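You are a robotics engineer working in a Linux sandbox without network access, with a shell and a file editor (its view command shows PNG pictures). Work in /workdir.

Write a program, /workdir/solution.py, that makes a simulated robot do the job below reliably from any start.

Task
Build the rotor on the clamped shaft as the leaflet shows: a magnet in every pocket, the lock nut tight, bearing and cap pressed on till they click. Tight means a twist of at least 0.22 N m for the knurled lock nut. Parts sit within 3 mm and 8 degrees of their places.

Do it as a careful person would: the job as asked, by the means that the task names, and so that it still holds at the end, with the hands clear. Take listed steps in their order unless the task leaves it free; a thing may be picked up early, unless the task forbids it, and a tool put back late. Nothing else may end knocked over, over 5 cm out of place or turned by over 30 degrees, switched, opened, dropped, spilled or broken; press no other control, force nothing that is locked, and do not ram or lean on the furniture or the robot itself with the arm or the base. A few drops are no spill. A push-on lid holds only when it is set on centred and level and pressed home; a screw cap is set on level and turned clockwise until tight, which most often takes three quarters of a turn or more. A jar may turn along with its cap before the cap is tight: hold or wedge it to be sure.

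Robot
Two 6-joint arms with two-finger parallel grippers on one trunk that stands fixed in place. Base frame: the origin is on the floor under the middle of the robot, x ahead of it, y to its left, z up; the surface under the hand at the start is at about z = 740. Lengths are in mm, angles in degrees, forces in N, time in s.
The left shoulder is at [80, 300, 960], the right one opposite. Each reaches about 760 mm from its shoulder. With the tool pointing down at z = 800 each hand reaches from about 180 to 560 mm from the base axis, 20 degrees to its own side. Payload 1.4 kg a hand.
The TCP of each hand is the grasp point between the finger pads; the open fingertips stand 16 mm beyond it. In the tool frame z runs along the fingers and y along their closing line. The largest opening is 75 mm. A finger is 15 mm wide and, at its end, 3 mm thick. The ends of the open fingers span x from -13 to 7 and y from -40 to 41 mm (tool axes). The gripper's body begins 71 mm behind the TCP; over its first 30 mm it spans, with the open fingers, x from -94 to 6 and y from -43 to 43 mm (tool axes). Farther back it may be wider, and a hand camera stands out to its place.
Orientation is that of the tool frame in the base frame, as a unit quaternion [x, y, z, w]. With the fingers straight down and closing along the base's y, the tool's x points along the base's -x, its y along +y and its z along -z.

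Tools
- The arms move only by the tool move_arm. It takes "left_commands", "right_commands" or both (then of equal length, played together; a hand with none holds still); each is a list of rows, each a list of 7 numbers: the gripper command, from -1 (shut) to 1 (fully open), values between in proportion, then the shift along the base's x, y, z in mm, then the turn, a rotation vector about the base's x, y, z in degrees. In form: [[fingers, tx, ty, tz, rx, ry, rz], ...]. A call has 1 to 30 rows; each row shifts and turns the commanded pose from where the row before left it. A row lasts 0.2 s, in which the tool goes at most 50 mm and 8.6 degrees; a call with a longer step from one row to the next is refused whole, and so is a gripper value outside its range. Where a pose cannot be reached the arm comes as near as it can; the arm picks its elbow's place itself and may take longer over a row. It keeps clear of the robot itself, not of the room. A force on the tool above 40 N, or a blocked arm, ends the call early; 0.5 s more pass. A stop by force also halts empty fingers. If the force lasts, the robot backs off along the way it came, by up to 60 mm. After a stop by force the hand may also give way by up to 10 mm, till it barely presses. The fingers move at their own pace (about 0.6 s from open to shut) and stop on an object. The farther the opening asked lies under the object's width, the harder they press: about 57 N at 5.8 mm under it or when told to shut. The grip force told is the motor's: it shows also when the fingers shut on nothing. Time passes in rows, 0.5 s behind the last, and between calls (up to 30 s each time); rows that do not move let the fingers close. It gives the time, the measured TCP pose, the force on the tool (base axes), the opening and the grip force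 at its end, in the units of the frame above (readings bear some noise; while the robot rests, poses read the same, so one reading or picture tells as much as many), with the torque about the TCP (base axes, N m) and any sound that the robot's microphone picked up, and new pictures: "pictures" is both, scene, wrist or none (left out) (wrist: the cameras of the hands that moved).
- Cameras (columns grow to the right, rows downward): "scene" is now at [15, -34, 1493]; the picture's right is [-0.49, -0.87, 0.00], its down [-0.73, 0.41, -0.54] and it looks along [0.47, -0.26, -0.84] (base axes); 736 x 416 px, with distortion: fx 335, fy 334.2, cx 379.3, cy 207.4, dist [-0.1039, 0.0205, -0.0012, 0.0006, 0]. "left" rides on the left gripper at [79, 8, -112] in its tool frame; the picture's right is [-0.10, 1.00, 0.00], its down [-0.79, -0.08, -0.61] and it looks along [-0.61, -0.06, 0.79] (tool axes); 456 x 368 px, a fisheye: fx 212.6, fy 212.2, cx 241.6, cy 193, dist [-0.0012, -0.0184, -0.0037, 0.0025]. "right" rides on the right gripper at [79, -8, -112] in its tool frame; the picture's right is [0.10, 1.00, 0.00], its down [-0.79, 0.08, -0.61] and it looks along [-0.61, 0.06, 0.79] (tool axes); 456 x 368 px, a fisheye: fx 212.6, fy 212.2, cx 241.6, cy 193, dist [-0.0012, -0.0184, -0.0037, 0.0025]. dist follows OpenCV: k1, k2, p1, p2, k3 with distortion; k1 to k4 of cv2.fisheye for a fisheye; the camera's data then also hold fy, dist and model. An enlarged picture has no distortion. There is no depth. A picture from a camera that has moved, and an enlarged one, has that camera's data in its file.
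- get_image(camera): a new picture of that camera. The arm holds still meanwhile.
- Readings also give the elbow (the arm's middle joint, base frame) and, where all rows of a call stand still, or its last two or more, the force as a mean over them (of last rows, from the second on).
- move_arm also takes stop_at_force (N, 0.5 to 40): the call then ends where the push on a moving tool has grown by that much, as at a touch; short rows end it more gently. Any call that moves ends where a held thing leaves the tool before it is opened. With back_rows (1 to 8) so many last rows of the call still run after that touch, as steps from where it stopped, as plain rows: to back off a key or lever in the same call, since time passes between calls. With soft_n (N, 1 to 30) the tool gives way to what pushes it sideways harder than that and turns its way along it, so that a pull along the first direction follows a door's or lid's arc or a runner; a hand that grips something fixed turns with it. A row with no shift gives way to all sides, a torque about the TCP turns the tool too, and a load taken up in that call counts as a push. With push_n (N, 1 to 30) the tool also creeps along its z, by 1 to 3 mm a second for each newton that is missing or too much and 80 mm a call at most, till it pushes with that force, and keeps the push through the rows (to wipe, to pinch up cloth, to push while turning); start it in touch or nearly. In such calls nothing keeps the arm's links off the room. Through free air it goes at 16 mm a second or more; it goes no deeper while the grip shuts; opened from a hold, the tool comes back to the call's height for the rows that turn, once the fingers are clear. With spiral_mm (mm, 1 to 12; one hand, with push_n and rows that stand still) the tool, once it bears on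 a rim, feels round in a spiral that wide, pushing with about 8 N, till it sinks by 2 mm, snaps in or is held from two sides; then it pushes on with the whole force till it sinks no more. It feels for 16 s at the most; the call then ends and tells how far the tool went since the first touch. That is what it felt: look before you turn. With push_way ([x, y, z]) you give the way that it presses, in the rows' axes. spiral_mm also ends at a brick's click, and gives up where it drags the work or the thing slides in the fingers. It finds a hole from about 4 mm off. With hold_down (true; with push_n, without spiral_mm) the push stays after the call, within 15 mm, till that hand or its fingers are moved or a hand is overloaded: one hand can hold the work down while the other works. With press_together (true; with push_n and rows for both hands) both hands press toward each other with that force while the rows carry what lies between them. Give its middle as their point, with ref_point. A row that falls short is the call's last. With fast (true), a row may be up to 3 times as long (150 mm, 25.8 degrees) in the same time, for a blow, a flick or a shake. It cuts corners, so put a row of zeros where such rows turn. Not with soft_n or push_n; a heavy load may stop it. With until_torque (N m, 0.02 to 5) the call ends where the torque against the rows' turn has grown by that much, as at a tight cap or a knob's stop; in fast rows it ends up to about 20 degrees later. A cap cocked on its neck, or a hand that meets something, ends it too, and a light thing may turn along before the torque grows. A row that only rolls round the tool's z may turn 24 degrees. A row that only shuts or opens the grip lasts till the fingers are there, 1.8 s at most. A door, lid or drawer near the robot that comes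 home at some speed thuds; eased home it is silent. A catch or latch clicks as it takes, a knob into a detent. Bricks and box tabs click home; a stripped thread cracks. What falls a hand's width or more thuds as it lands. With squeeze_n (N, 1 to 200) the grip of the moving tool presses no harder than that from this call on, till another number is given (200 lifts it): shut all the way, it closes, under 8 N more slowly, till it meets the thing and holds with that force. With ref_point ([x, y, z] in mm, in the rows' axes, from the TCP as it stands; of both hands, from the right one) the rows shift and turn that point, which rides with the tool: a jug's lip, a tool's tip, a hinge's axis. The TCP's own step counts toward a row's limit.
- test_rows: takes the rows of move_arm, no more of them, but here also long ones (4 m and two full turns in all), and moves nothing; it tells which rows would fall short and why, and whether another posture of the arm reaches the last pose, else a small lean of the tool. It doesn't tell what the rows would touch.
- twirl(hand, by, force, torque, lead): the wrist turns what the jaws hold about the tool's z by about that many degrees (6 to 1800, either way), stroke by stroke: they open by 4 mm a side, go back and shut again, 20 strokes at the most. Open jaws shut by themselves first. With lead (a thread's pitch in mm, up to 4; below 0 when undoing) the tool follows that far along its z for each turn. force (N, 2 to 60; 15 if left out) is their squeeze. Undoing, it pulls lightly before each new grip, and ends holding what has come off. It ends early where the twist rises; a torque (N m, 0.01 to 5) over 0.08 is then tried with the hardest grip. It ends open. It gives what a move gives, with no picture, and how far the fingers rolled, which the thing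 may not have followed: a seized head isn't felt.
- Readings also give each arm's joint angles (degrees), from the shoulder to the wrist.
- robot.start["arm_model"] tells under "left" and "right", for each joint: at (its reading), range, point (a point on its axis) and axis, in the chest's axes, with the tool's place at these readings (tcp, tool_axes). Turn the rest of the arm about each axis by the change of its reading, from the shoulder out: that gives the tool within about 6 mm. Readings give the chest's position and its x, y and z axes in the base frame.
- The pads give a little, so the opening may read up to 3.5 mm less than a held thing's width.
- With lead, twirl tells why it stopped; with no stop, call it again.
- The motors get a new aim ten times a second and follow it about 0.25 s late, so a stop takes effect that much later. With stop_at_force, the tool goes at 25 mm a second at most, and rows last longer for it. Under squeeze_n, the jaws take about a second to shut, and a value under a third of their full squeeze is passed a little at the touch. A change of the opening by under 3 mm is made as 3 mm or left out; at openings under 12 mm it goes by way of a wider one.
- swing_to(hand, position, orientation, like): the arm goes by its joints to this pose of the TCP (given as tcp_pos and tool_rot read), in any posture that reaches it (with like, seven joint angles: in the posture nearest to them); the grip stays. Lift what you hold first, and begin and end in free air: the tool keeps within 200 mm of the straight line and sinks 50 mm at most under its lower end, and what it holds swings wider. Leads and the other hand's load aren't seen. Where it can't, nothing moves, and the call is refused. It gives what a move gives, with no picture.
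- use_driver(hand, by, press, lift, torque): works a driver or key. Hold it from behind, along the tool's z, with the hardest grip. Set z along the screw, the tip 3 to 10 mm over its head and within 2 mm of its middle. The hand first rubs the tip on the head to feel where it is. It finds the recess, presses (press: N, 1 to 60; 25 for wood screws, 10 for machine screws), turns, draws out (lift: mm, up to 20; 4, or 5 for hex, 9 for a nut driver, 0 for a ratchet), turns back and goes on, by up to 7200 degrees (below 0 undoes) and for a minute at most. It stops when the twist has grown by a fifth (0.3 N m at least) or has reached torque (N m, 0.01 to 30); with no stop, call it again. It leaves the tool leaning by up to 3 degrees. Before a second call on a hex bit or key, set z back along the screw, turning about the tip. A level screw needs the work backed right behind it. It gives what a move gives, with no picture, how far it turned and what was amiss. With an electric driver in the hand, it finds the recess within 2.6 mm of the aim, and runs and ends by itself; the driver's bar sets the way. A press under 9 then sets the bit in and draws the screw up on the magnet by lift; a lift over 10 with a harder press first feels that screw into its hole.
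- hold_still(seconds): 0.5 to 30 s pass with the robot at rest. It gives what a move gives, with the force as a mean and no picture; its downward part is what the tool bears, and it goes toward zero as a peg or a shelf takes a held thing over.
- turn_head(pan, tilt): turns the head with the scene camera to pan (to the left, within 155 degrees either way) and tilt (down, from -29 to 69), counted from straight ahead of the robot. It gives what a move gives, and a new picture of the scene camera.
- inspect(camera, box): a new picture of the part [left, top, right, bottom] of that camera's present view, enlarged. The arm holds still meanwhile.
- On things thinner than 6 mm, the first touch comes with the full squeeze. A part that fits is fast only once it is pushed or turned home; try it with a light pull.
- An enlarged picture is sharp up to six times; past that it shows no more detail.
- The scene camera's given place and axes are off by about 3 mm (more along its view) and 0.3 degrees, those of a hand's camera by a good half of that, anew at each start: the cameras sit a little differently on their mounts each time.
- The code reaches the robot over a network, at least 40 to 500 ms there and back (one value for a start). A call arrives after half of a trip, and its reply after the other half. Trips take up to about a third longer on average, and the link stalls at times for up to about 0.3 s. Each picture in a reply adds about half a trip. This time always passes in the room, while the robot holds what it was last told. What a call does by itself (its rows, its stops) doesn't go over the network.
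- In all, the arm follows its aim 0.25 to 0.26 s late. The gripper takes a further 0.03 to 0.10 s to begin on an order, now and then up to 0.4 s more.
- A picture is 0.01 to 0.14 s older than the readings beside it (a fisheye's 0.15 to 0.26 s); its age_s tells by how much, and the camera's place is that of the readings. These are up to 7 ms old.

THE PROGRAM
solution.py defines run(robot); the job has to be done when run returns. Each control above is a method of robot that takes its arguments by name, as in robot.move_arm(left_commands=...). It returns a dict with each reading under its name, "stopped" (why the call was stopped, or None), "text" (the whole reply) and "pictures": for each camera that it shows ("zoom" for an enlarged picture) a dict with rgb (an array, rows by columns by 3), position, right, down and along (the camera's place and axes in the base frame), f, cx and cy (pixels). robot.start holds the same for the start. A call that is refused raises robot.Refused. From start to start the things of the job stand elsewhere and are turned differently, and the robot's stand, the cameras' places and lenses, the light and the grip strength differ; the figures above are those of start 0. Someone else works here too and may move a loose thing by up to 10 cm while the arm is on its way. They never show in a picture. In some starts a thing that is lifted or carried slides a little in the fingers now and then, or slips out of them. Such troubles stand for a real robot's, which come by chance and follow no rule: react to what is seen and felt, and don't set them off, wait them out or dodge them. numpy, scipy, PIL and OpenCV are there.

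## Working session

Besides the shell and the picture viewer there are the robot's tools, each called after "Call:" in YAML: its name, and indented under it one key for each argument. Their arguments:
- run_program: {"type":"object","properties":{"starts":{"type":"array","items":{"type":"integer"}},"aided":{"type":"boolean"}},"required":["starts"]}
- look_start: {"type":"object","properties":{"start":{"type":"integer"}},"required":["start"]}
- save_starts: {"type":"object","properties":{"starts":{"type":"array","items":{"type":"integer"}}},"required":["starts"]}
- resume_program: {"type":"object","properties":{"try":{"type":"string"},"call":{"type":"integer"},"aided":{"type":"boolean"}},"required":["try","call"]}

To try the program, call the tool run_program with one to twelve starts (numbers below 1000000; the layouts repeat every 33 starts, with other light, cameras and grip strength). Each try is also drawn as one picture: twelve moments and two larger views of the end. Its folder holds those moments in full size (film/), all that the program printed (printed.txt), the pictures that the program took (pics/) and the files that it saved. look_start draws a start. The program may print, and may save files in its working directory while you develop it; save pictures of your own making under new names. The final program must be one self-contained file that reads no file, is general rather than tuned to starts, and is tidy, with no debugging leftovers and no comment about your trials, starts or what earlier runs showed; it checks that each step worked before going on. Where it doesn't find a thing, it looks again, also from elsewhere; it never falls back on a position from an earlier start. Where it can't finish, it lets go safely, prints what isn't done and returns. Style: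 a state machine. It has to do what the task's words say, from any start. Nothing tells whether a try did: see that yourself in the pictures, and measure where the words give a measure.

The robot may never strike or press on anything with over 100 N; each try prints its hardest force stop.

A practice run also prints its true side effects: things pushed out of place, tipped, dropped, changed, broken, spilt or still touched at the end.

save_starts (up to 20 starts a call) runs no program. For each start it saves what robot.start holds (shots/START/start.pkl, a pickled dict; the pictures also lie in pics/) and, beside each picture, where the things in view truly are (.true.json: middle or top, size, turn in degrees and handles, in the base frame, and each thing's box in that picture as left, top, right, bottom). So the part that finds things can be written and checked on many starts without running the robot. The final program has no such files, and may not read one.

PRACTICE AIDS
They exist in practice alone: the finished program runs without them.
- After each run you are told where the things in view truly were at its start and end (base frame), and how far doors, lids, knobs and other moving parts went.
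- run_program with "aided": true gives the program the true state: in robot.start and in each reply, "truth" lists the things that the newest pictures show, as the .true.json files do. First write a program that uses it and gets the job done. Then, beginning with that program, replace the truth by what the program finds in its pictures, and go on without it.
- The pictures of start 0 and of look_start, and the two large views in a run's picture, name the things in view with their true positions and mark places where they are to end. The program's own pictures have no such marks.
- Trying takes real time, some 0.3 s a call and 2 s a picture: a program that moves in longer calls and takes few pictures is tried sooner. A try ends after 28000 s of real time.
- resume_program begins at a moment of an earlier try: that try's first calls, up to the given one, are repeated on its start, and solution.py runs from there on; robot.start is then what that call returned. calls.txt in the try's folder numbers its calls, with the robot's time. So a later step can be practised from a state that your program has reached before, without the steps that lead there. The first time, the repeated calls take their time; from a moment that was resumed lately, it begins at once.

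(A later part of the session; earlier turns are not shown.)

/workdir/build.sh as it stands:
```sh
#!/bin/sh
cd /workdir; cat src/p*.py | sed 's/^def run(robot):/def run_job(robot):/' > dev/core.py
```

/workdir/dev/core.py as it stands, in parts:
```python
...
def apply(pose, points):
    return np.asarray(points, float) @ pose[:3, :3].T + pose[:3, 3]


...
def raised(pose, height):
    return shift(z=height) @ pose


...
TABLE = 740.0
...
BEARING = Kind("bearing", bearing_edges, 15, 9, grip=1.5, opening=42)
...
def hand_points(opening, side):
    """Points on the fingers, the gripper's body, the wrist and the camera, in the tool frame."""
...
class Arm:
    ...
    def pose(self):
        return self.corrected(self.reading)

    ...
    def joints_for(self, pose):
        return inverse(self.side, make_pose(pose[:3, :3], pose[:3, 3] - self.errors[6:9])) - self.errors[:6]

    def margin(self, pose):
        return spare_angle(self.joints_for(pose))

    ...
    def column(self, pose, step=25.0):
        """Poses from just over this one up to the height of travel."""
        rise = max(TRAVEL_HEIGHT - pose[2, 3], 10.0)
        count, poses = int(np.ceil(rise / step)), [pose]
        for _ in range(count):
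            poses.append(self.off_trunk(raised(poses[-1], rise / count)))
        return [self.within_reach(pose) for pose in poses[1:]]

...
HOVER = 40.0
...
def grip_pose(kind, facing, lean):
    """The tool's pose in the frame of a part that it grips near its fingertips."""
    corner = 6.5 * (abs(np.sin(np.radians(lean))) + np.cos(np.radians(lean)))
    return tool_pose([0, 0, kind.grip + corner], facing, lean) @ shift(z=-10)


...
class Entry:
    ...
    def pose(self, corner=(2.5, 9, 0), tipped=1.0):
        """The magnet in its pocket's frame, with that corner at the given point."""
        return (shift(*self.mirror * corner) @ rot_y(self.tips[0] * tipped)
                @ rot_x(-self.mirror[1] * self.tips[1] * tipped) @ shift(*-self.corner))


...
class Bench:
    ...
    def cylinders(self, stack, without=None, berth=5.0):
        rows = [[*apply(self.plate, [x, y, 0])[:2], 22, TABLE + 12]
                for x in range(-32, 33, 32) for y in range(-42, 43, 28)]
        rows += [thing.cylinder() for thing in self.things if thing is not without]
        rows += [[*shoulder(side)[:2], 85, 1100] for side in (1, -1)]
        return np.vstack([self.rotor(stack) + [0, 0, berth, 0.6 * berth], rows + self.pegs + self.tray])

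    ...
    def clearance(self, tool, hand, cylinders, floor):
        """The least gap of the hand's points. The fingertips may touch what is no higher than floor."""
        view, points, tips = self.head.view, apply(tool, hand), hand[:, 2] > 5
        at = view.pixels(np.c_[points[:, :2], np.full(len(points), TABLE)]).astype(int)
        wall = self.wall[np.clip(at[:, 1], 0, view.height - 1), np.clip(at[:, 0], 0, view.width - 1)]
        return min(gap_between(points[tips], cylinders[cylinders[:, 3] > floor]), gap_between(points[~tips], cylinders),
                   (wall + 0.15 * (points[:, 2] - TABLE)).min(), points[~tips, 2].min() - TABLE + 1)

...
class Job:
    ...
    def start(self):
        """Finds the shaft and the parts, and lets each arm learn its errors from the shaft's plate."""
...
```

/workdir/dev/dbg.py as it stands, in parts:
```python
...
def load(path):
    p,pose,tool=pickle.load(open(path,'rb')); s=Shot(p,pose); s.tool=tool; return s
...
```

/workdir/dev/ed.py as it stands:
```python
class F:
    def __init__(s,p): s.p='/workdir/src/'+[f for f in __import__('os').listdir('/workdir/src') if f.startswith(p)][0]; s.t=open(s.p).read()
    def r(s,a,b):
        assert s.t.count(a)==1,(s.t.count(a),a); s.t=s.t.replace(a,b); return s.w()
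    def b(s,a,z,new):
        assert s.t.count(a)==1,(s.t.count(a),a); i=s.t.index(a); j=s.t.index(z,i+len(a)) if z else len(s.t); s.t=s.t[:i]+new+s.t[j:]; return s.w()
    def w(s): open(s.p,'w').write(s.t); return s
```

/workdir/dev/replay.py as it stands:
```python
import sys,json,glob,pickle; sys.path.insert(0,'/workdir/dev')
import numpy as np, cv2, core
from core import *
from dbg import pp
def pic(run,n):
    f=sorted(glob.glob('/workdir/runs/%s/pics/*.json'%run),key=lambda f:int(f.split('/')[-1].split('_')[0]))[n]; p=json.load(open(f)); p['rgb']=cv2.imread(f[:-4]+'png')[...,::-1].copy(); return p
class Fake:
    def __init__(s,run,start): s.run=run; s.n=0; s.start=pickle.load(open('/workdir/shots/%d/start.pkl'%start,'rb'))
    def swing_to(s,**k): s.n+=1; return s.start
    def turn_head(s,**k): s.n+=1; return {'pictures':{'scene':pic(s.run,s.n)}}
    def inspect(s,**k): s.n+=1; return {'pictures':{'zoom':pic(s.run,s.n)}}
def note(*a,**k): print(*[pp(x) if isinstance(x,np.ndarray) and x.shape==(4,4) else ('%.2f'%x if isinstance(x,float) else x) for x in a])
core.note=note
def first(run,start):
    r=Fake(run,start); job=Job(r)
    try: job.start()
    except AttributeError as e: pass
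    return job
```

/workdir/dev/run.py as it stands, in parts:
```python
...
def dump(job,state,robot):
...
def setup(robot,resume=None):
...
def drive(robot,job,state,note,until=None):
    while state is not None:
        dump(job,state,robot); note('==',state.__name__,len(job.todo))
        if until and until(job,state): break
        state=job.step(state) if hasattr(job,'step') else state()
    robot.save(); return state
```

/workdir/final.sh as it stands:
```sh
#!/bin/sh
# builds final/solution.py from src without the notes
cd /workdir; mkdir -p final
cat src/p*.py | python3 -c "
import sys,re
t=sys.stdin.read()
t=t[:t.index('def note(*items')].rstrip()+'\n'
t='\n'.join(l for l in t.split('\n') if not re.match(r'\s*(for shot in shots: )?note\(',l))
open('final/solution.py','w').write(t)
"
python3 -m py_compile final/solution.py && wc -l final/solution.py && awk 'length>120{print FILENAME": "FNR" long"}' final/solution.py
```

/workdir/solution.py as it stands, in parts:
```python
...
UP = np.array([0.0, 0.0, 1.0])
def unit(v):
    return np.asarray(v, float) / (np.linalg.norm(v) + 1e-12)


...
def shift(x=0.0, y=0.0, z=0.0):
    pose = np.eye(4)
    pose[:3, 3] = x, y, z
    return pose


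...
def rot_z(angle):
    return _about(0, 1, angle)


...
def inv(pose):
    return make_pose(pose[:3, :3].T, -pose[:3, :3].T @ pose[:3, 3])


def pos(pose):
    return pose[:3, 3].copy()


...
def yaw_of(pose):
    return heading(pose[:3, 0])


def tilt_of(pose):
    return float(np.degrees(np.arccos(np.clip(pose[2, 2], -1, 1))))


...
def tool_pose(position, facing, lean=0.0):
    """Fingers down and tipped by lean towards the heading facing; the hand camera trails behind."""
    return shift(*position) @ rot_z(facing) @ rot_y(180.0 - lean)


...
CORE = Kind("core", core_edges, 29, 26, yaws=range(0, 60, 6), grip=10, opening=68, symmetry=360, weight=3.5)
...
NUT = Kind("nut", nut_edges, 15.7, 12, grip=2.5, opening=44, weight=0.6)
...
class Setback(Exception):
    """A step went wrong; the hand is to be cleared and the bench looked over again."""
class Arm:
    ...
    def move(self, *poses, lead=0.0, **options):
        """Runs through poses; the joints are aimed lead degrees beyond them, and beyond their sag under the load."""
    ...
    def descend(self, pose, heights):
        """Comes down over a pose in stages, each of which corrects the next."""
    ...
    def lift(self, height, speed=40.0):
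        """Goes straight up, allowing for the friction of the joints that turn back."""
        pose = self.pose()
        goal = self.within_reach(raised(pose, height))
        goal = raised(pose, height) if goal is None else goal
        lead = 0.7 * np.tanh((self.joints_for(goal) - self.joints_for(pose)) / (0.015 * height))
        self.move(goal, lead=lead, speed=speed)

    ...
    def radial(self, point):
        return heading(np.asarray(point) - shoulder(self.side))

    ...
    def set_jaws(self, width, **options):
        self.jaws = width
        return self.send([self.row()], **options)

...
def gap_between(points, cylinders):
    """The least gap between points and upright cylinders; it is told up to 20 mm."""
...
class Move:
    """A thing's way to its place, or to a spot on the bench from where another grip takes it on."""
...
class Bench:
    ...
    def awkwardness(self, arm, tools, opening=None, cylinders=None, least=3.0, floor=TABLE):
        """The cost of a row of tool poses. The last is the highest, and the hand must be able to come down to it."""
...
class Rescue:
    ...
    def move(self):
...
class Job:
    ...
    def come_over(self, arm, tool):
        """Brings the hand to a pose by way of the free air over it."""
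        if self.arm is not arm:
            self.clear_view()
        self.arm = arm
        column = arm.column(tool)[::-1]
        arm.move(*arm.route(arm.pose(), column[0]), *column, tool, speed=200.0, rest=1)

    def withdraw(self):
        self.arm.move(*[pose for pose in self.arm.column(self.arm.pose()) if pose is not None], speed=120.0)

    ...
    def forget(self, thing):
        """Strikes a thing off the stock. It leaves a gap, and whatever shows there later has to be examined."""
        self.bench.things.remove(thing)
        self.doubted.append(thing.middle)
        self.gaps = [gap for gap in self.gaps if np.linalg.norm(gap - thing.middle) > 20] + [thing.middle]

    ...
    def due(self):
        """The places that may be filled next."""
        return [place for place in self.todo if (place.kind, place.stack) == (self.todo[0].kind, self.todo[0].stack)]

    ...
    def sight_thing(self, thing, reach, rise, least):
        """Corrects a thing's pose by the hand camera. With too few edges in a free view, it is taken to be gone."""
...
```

View /workdir/runs/075_start28/film.png

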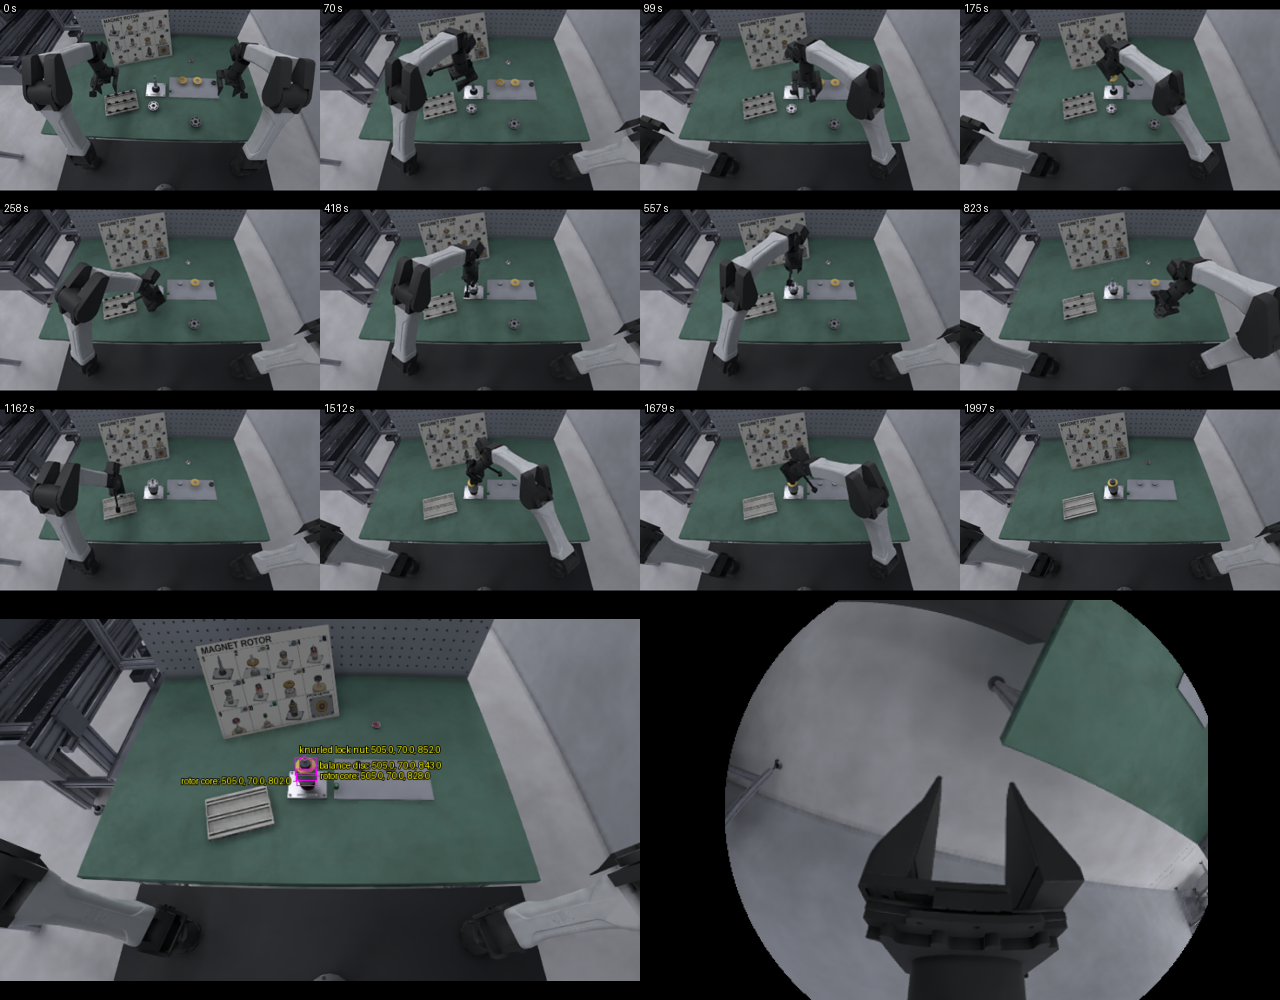

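```bash
cd /workdir; cat > /tmp/t28.py <<'E'
import sys; sys.path.insert(0,'/workdir/dev')
from replay import *
core.note=lambda *a,**k:None
job=first('075_start28',22)
pickle.dump((job.bench.plate,),open('/tmp/x.pkl','wb'))
b=job.bench
t=[t for t in b.things if t.kind is BEARING][0]
arm=job.arms[1]; hand=hand_points(42,arm.side); cyl=b.cylinders(b.stack,t)
for lean in (48,50,52,54,56,58,60,62):
    facing=10
    g=grip_pose(BEARING,facing,lean); tools=[t.pose@g,raised(t.pose@g,HOVER)]
    P=apply(tools[0],hand); body=hand[:,2]<=5; k=P[body,2].argmin()
    J=arm.joints_for(tools[0])
    print(lean,'m %.1f %.1f'%tuple(arm.margin(x) for x in tools),'low %.1f'%(P[body,2].min()-TABLE),hand[body][k],'gap %.1f'%b.clearance(tools[0],hand,cyl,TABLE),J.round(0),'cam',apply(tools[0],[79,-8,-112]).round(), [x is not None for x in arm.column(tools[1],50.)])
E
python3 /tmp/t28.py; python3 - <<'E'
import pickle
s=pickle.load(open('/workdir/shots/22/start.pkl','rb'))
print([(j['range']) for j in s['arm_model']['right']['joints']] if 'joints' in s['arm_model']['right'] else str(s['arm_model']['right'])[:600])
E
```

```text
48 m -12.2 -12.2 low 10.9 [ 6.5  24.85  2.4 ] gap 0.5 [11. 91. 14. 27. 91.  1.] cam [ 619. -199.  772.] [True, True, True]
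50 m -12.2 -12.2 low 10.5 [ 6.5  24.85  2.4 ] gap 0.3 [11. 92. 14. 24. 91.  0.] cam [ 619. -199.  767.] [True, True, True]
52 m -12.2 -12.2 low 8.4 [ 101.    6. -118.] gap 0.3 [11. 92. 14. 21. 91.  0.] cam [ 618. -199.  762.] [True, True, True]
54 m -3.5 -1.8 low 2.7 [ 101.    6. -118.] gap 0.5 [11. 89. 23. 14. 91.  0.] cam [ 618. -199.  757.] [True, True, True]
56 m 7.1 8.6 low -3.1 [ 101.    6. -118.] gap -2.1 [11. 84. 33.  6. 91.  0.] cam [ 618. -199.  752.] [True, True, True]
58 m 13.3 15.0 low -8.8 [ 101.    6. -118.] gap -7.8 [11. 82. 39. -0. 91.  0.] cam [ 618. -199.  747.] [True, True, True]
60 m 18.0 19.9 low -14.5 [ 101.    6. -118.] gap -13.5 [11. 81. 44. -5. 91.  0.] cam [ 618. -199.  742.] [True, True, True]
62 m 21.8 23.9 low -20.2 [ 101.    6. -118.] gap -19.2 [ 11.  80.  48. -10.  91.   0.] cam [ 618. -199.  737.] [True, True, True]
{'at': [0.21, 27.08, 0.0, 93.09, 59.61, 90.34, -0.2], 'range': [[-148.0, 173.0], [-88.0, 118.0], [0.0, 0.0], [2.0, 175.0], [-88.0, 88.0], [2.0, 178.0], [-118.0, 118.0]], 'point': [[60.0, -300.0, -40.9], [80.0, -299.9, 0.0], [80.0, -299.9, 0.0], [200.2, -299.5, 235.1], [442.1, -298.6, 163.8], [481.9, -298.5, 90.0], [442.6, -298.8, 54.5]], 'axis': [[0.0, 0.0, 1.0], [-0.0036, 1.0, 0.0], [0.0, 0.0, 0.0], [-0.0036, 1.0, 0.0], [-0.0036, 1.0, 0.0], [-1.0, -0.0036, -0.004], [0.004, -0.0059, -1.0]], 'slides': [False, False, False, False, False, False, False], 'tcp': [399.1, -299.9, -76.6], 'tool_axes':
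```

```bash
cd /workdir; python3 - <<'E'
import sys; sys.path.insert(0,'dev')
from ed import F
f=F('p6')
f.r("RESCUE_PLAY = 9\n","RESCUE_PLAY = 9\nPULL = 70.0\n")
f.r('''    def free_spots(self, arms, count):''','''    def pulls(self, arms, thing):
        """Moves in which a fingertip's corner hooks into a part's bore; the hand is rolled to keep its camera clear."""
        moves, cylinders, corners = [], self.cylinders(self.stack, thing), thing.kind.corners(thing.pose)
        for arm, lean, roll, turn in itertools.product(arms, (50, 55, 60, 65), (45, -45), (0, -12, 12)):
            facing = arm.radial(thing.middle) + turn
            ahead, top = rot_z(facing)[:3, 0], apply(thing.pose, [0, 0, thing.kind.height])
            hook = tool_pose(top + 4 * ahead, facing, lean) @ rot_z(roll) @ shift(-6.5, np.copysign(3, roll), -16.5)
            tools = [shift(*height * UP - back * ahead) @ hook for height in (-7, HOVER) for back in (PULL, 0)]
            if gap_between(np.vstack([corners - part * PULL * ahead for part in (0.5, 1)]), cylinders) > 2:
                cost = self.awkwardness(arm, tools, 0, cylinders) + abs(turn) / 12
                moves.append(Move(cost, arm, inv(thing.pose) @ hook, thing, None, True))
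        return [move for move in moves if np.isfinite(move.cost)]

    def free_spots(self, arms, count):''')
f=F('p7')
f.b('''        if not moves:
            for thing in [thing for thing in self.bench.things if thing.fallen]:''','''    def sight_thing(''','''        if not moves:
            return self.reach_out
        self.move = min(moves, key=lambda move: move.cost)
        note("plan", self.kind.name, self.move.cost, self.move.arm.name, self.move.grip, self.move.thing.pose, self.move.place and self.move.place.pocket, self.move.relay)
        return self.approach

    def reach_out(self):
        """No grip reaches a part that is due. One with a bore may still be drawn nearer."""
        kind, things = self.todo[0].kind, self.bench.things
        moves = [move for thing in things if thing.kind is kind and kind in (CORE, NUT, BEARING)
                 and not thing.fallen and thing.relays < 3 for move in self.bench.pulls(self.arms, thing)]
        if not moves:
            for thing in [thing for thing in things if thing.fallen]:
                self.forget(thing)
            raise Setback("no %s is to be seen and reached" % kind.name)
        self.move = min(moves, key=lambda move: move.cost)
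        note("plan", "pull", self.move.cost, self.move.arm.name, self.move.grip, self.move.thing.pose)
        return self.draw_near

    def draw_near(self):
        """Draws the part over the bench with a fingertip in its bore, and looks where it has got to."""
        arm, thing, grip = self.move.arm, self.move.thing, self.move.grip
        arm.set_jaws(0)
        arm.sag[:] = 0
        self.come_over(arm, raised(thing.pose @ grip, HOVER))
        self.sight_thing(thing, 18, 3.0, 0.4)
        hook = thing.pose @ grip
        pull = -PULL * unit(hook[:3, 2] * [1, 1, 0])
        arm.descend(hook, (HOVER, 26, 14, 6))
        note("hook", pos(arm.pose()) - pos(hook), arm.force, arm.margin(arm.pose()))
        arm.move(raised(hook, -8), shift(*pull) @ raised(hook, -8), speed=20.0)
        note("hook", pos(arm.pose()) - pos(hook), arm.force)
        thing.pose, thing.relays = shift(*0.85 * pull) @ thing.pose, thing.relays + 1
        arm.lift(HOVER)
        self.sight_thing(thing, 18, 3.0, 0.4)
        self.withdraw()
        return self.choose

''')
E
./build.sh; ./final.sh; python dev/lint.py; cat > /tmp/t28.py <<'E'
import sys; sys.path.insert(0,'/workdir/dev')
from replay import *
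core.note=lambda *a,**k:None
job=first('075_start28',22)
b=job.bench
t=[t for t in b.things if t.kind is BEARING][0]
p0=t.pose.copy()
for dx in (0,8,16,24,-60):
    t.pose=shift(dx,dx*.2)@p0
    ms=sorted(b.pulls(job.arms,t),key=lambda m:m.cost)
    print(dx,len(ms),[(round(m.cost,1),round(180-tilt_of(m.grip)),round(yaw_of(m.grip)),round(m.arm.margin(t.pose@m.grip)),round(apply(t.pose@m.grip,hand_points(0,-1))[:,2].min()-740,1),round(apply(t.pose@m.grip,[83,-8,-118])[2]-740)) for m in ms[:3]])
E
python3 /tmp/t28.py
cat > dev/sol_part.py <<'E'
import sys; sys.path.insert(0,'/workdir/dev')
from run import *
def run(robot):
    robot,job,state,note=setup(robot)
    state=drive(robot,job,state,note,lambda j,s:s==j.choose)
    job.todo=[p for p in job.todo if p.kind is BEARING]; job.arranged=True
    try: drive(robot,job,state,note,lambda j,s:s==j.press_on or j.setbacks>2)
    except Exception: print(traceback.format_exc()[-300:])
    print('left',len(job.todo),'setbacks',job.setbacks)
E
cp dev/sol_part.py solution.py
```

```text
2355 final/solution.py
unused: []
plate_edges {'eye'}
core_edges {'eye'}
undefined: set()
0 4 [(np.float64(3.0), 59, -106, 20, np.float64(9.4), 36), (np.float64(3.9), 55, -97, 12, np.float64(9.4), 48), (np.float64(5.6), 60, -94, 23, np.float64(9.4), 36)]
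8 2 [(np.float64(2.8), 59, -106, 12, np.float64(9.4), 36), (np.float64(3.3), 60, -94, 17, np.float64(9.4), 36)]
16 1 [(np.float64(5.5), 60, -94, 8, np.float64(9.4), 36)]
24 0 []
-60 2 [(np.float64(5.2), 50, -100, 42, np.float64(9.4), 60), (np.float64(5.2), 49, -124, 33, np.float64(9.4), 60)]
```

```bash
cd /workdir; ls; cat solution.py | head -60
```

```text
build.sh
dev
final
final.sh
mont.py
pics
runs
shots
solution.py
src
start0
import sys; sys.path.insert(0,'/workdir/dev')
from run import *
def run(robot):
    robot,job,state,note=setup(robot)
    state=drive(robot,job,state,note,lambda j,s:s==j.choose)
    job.todo=[p for p in job.todo if p.kind is BEARING]; job.arranged=True
    try: drive(robot,job,state,note,lambda j,s:s==j.press_on or j.setbacks>2)
    except Exception: print(traceback.format_exc()[-300:])
    print('left',len(job.todo),'setbacks',job.setbacks)
```

```bash
cd /workdir; grep -n "draw_near\|reach_out\|def pulls\|PULL" src/*.py
```

```text
src/p6_bench.py:9:PULL = 70.0
src/p6_bench.py:241:    def pulls(self, arms, thing):
src/p6_bench.py:248:            tools = [shift(*height * UP - back * ahead) @ hook for height in (-7, HOVER) for back in (PULL, 0)]
src/p6_bench.py:249:            if gap_between(np.vstack([corners - part * PULL * ahead for part in (0.5, 1)]), cylinders) > 2:
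src/p7_job.py:337:            return self.reach_out
src/p7_job.py:342:    def reach_out(self):
src/p7_job.py:353:        return self.draw_near
src/p7_job.py:355:    def draw_near(self):
src/p7_job.py:363:        pull = -PULL * unit(hook[:3, 2] * [1, 1, 0])
```

Call:
run_program:
  starts: [28]

```text
start 28: the program ran to its end; ended at 188 s after 76 calls; force stops 0; side effects: ro bearing is still touched; picture: runs/076_start28/film.png
truly, at the start (base frame, mm): balance disc middle [573.0, -94.0, 759.0], turned -91.0 degrees; rotor core middle [295.0, -156.0, 753.0], turned 15.0 degrees; magnet block middle [337.0, 320.0, 759.0], turned -73.0 degrees; magnet block middle [350.0, 276.0, 759.0], turned -73.0 degrees; magnet block middle [363.0, 232.0, 759.0], turned -73.0 degrees; magnet block middle [376.0, 188.0, 759.0], turned -73.0 degrees; magnet block middle [389.0, 336.0, 759.0], turned -73.0 degrees; magnet block middle [402.0, 291.0, 759.0], turned -73.0 degrees; balance disc middle [572.0, -189.0, 759.0], turned -91.0 degrees; rotor core middle [384.0, 77.0, 753.0], turned -94.0 degrees; magnet block middle [416.0, 247.0, 759.0], turned -73.0 degrees; magnet block middle [429.0, 203.0, 759.0], turned -73.0 degrees; magnet block middle [442.0, 351.0, 759.0], turned -73.0 degrees; magnet block middle [455.0, 307.0, 759.0], turned -73.0 degrees; magnet block middle [468.0, 263.0, 759.0], turned -73.0 degrees; magnet block middle [481.0, 219.0, 759.0], turned -73.0 degrees
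truly, at the end (base frame, mm): balance disc middle [573.0, -94.0, 759.0], turned -91.0 degrees; rotor core middle [295.0, -156.0, 753.0], turned 15.0 degrees; magnet block middle [337.0, 320.0, 759.0], turned -73.0 degrees; magnet block middle [350.0, 276.0, 759.0], turned -73.0 degrees; magnet block middle [363.0, 232.0, 759.0], turned -73.0 degrees; magnet block middle [376.0, 188.0, 759.0], turned -73.0 degrees; magnet block middle [389.0, 336.0, 759.0], turned -73.0 degrees; magnet block middle [402.0, 291.0, 759.0], turned -73.0 degrees; balance disc middle [572.0, -189.0, 759.0], turned -91.0 degrees; rotor core middle [384.0, 77.0, 753.0], turned -94.0 degrees; magnet block middle [416.0, 247.0, 759.0], turned -73.0 degrees; magnet block middle [429.0, 203.0, 759.0], turned -73.0 degrees; magnet block middle [442.0, 351.0, 759.0], turned -73.0 degrees; magnet block middle [455.0, 307.0, 759.0], turned -73.0 degrees; magnet block middle [468.0, 263.0, 759.0], turned -73.0 degrees; magnet block middle [481.0, 219.0, 759.0], turned -73.0 degrees
left 1 setbacks 0
```

```bash
cd /workdir; sed -n 300,400p src/p7_job.py; sed -n 230,265p src/p6_bench.py
```

```text
        self.clear_view()
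        return self.take_stock if self.ready else self.start

    def give_up(self):
        """Sets down what the hand holds and takes the hand out of the way."""
        if self.arm is not None:
            self.arm.relax()
            if self.holding():
                self.rise(TIP + 30)
                self.set_down(self.move.thing.pose)
            self.let_go(min(self.arm.width + 8, 75))
            self.rise(TIP + 12)
            self.withdraw()
        return self.finish

    # ---- states: choosing and picking

    def planner(self, kind):
        return Planner(self.bench, self.arms, kind)

    def due(self):
        """The places that may be filled next."""
        return [place for place in self.todo if (place.kind, place.stack) == (self.todo[0].kind, self.todo[0].stack)]

    def choose(self):
        """Picks the next move. Parts that need a stop on the bench get it early, while the rotor is still low."""
        if not self.todo:
            return self.finish
        moves = [Rescue(self.bench, self.arms, thing).move() for thing in self.bench.things if thing.fallen]
        moves = [move for move in moves if np.isfinite(move.cost)]
        if not moves and not self.arranged:
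            moves = [move for kind in (CORE, NUT, BEARING, CAP, DISC)
                     for move in self.planner(kind).moves(self.todo) if move.relay and np.isfinite(move.cost)]
            self.arranged = not moves
        moves = moves or [move for move in self.planner(self.todo[0].kind).moves(self.todo, self.due())
                          if np.isfinite(move.cost)]
        if not moves:
            return self.reach_out
        self.move = min(moves, key=lambda move: move.cost)
        note("plan", self.kind.name, self.move.cost, self.move.arm.name, self.move.grip, self.move.thing.pose, self.move.place and self.move.place.pocket, self.move.relay)
        return self.approach

    def reach_out(self):
        """No grip reaches a part that is due. One with a bore may still be drawn nearer."""
        kind, things = self.todo[0].kind, self.bench.things
        moves = [move for thing in things if thing.kind is kind and kind in (CORE, NUT, BEARING)
                 and not thing.fallen and thing.relays < 3 for move in self.bench.pulls(self.arms, thing)]
        if not moves:
            for thing in [thing for thing in things if thing.fallen]:
                self.forget(thing)
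            raise Setback("no %s is to be seen and reached" % kind.name)
        self.move = min(moves, key=lambda move: move.cost)
        note("plan", "pull", self.move.cost, self.move.arm.name, self.move.grip, self.move.thing.pose)
        return self.draw_near

    def draw_near(self):
        """Draws the part over the bench with a fingertip in its bore, and looks where it has got to."""
        arm, thing, grip = self.move.arm, self.move.thing, self.move.grip
        arm.set_jaws(0)
        arm.sag[:] = 0
        self.come_over(arm, raised(thing.pose @ grip, HOVER))
        self.sight_thing(thing, 18, 3.0, 0.4)
        hook = thing.pose @ grip
        pull = -PULL * unit(hook[:3, 2] * [1, 1, 0])
        arm.descend(hook, (HOVER, 26, 14, 6))
        note("hook", pos(arm.pose()) - pos(hook), arm.force, arm.margin(arm.pose()))
        arm.move(raised(hook, -8), shift(*pull) @ raised(hook, -8), speed=20.0)
        note("hook", pos(arm.pose()) - pos(hook), arm.force)
        thing.pose, thing.relays = shift(*0.85 * pull) @ thing.pose, thing.relays + 1
        arm.lift(HOVER)
        self.sight_thing(thing, 18, 3.0, 0.4)
        self.withdraw()
        return self.choose

    def sight_thing(self, thing, reach, rise, least):
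        """Corrects a thing's pose by the hand camera. With too few edges in a free view, it is taken to be gone."""
        kind = thing.kind
        shot = self.arm.look_at(thing.middle, kind.radius + reach + 2)
        if thing.fallen:
            _, pose = slide_fallen(shot, kind, thing.pose, reach - 6)
            match = refit_fallen(shot, kind, pose, [1.5, 1.5, 1.5, 1, 1, 1])
            match.pose = shift(*kind.middle(match.pose) - thing.middle) @ thing.pose
        else:
            match = find_part(shot, kind, thing.pose, reach, rise)
        note("see", kind.name, match.share, inv(thing.pose) @ match.pose, shot=shot, edges=(fallen_edges(kind, shot.eye(match.pose)) if thing.fallen else kind.edges(shot.eye(match.pose))), match=match)
        if match.share < least and not any(behind_trunk(pos(shot.pose), at) for at in kind.corners(thing.pose)):
            self.forget(thing)
            raise Setback("the %s is not where it was" % kind.name)
        if match.share > (0.4 if thing.fallen else 0.55):
            thing.pose = match.pose

    def approach(self):
        """Brings the open hand over the thing, and looks whether it is still there."""
        arm, thing, grip, kind = self.move.arm, self.move.thing, self.move.grip, self.kind
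        opening = kind.width(grip) + RESCUE_PLAY if thing.fallen else kind.opening
        if arm.jaws != opening:
            arm.set_jaws(opening)
        arm.sag[:] = 0
        self.bench.misses.append(thing.pose @ grip)
        self.come_over(arm, self.bench.viewpoint(arm, thing, grip))
        least = 0.35 if thing.fallen else 0.55 - 0.03 * self.setbacks
        return sorted(options, key=lambda option: option[0])

    def placing_cost(self, arm, place, grip):
        """The cost of bringing a part to its place; grip is the tool's pose in that place's frame."""
        seat = self.seat_of(place)
        if place.kind is MAGNET:
            return self.entries(arm, place, grip)[0][0] + self.distrust(seat @ grip)
        turns = (30, -30, 0) if place.kind is NUT else (0,)
        tools = [seat @ rot_z(turn) @ grip for turn in turns]
        return self.awkwardness(arm, tools + [raised(tools[-1], TIP + 14 - place.stack)]) + self.distrust(tools[-1])

    def pulls(self, arms, thing):
        """Moves in which a fingertip's corner hooks into a part's bore; the hand is rolled to keep its camera clear."""
        moves, cylinders, corners = [], self.cylinders(self.stack, thing), thing.kind.corners(thing.pose)
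        for arm, lean, roll, turn in itertools.product(arms, (50, 55, 60, 65), (45, -45), (0, -12, 12)):
            facing = arm.radial(thing.middle) + turn
            ahead, top = rot_z(facing)[:3, 0], apply(thing.pose, [0, 0, thing.kind.height])
            hook = tool_pose(top + 4 * ahead, facing, lean) @ rot_z(roll) @ shift(-6.5, np.copysign(3, roll), -16.5)
            tools = [shift(*height * UP - back * ahead) @ hook for height in (-7, HOVER) for back in (PULL, 0)]
            if gap_between(np.vstack([corners - part * PULL * ahead for part in (0.5, 1)]), cylinders) > 2:
                cost = self.awkwardness(arm, tools, 0, cylinders) + abs(turn) / 12
                moves.append(Move(cost, arm, inv(thing.pose) @ hook, thing, None, True))
        return [move for move in moves if np.isfinite(move.cost)]

    def free_spots(self, arms, count):
        """Places on the bare bench that are well clear and easy for the arms to reach."""
        room = cv2.distanceTransform((~self.head.covered).astype(np.uint8), cv2.DIST_L2, 3)
        cylinders, scored = self.cylinders(TIP), []
        for x in range(250, 620, 12):
            for y in range(-500, 560, 12):
                column, row = self.head.view.pixels([x, y, TABLE])[0].astype(int)
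                gaps = np.hypot(cylinders[:, 0] - x, cylinders[:, 1] - y) - cylinders[:, 2]
                clear = min(room[row, column], gaps.min())
                reach = [np.hypot(*([x, y] - shoulder(arm.side)[:2])) for arm in arms]
                if clear > 36:
                    strain = sum(max(r - 450, 340 - r, 0) for r in reach)
```

```bash
cd /workdir; cat runs/076_start28/notes.txt | cut -c1-260 | tail -40; ls runs/076_start28 | head -40
```

```text
0 == start 19
15 plate 0.96 [502.7 68.3 742.2 y179.8 t-0.1,-0.0]
16 stock core 0.85 1.00 [382.8 75.6 740.3 y175.7 t-0.5,-0.2]
17 stock core 0.81 1.00 [291.9 -158.1 740.3 y-75.6 t-0.5,0.3]
18 stock disc 0.71 0.65 [569.2 -191.6 758.6 y0.0 t-0.5,0.1]
19 stock disc 0.68 0.61 [571.7 -96.2 757.0 y0.0 t-0.3,0.1]
20 stock bearing 0.70 0.96 [759.5 -166.1 740.1 y0.0 t-0.6,0.1]
21 stock cap 0.85 1.00 [498.5 -20.4 740.1 y0.0 t0.2,-0.0]
22 stock nut 0.68 0.94 [567.1 -303.0 740.2 y0.0 t-0.3,0.0]
22 tray [408.6 270.4 740.0 y14.6 t-0.0,0.0]
49 == hunt 19
49 leads []
49 == follow_lead 19
49 == end_hunt 19
49 == choose 19
49 == choose 1
49 == reach_out 1
49 plan pull 2.95 right [-7.1 1.1 23.1 y-106.2 t48.4,9.4] [759.5 -166.1 740.1 y0.0 t-0.6,0.1]
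49 == draw_near 1
53 see bearing 0.89 [-7.4 -1.5 2.5 y-0.0 t0.1,-0.1]
58 hook [-1.45 -1.76  3.19] [1.5 0.1 0. ] 24.73
59 hook [-67.59 -13.44 -10.91] [ 2.7  1.3 -0.3]
61 see bearing 0.73 [26.4 5.0 -1.1 y0.0 t0.4,0.1]
62 == choose 1
62 plan bearing 16.16 right [-6.6 -3.8 17.1 y-150.0 t38.0,21.9] [720.1 -173.8 741.7 y0.0 t-0.0,0.1] None False
62 == approach 1
65 see bearing 0.88 [5.7 -2.2 0.2 y-0.0 t-0.4,-0.1]
65 == pick 1
69 see bearing 0.73 [-0.2 0.2 -0.3 y-0.0 t0.5,0.4]
72 deeper [4.3 1.6 -0.1 y-149.7 t38.2,22.0] [-2.5 -0.5 -0.1]
73 grip 28.50 [3.7 1.1 -2.2 y0.0 t0.0,0.0] [-4.4 -0.4  1.5]
75 == carry 1
76 held 0.75 [1.2 0.6 -0.3 y-0.0 t0.1,0.2]
76 carry 0.00 None 140
76 == press_on 1
big0.npz
big1.npz
big2.npz
big3.npz
big4.npz
big5.npz
big6.npz
big7.npz
calls.txt
film
film.png
log.pkl
log.txt
notes.txt
pics
printed.txt
sh
solution.py
st
```

View /workdir/runs/076_start28/film.png

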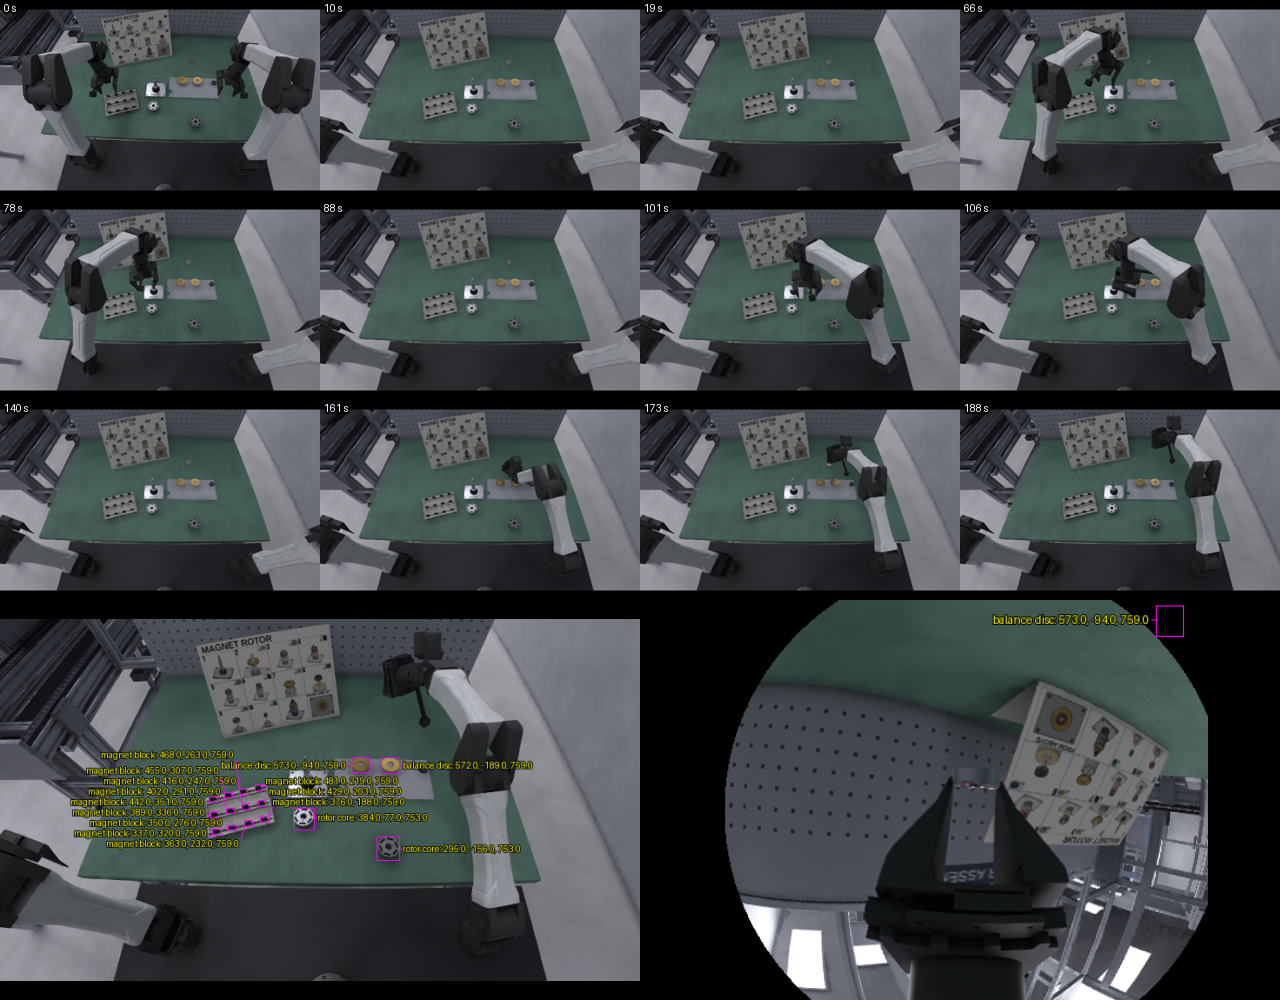

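```bash
cd /workdir; ./final.sh; python dev/lint.py; cp final/solution.py solution.py; cp final/solution.py final/v077.py; wc -l solution.py; ls runs | sed 's/.*_start//' | sort -n | uniq | tr '\n' ' '
```

```text
2355 final/solution.py
unused: []
plate_edges {'eye'}
core_edges {'eye'}
undefined: set()
2355 solution.py
0 1 2 3 4 5 6 7 8 9 10 11 12 13 14 15 16 17 18 19 20 21 22 23 24 25 26 27 28 29 30 31 32 33 34 35 36 37 38 39 40 41 42 43 44 45 46 47 52 54 55 56 58 60 66 67 68 69 70 71 72 73 74 75 76 77 78 79 80 81 82 83 84 85 88 99 100 101 102 103 105 107 108 109 110 112 113 142 175 208 
```

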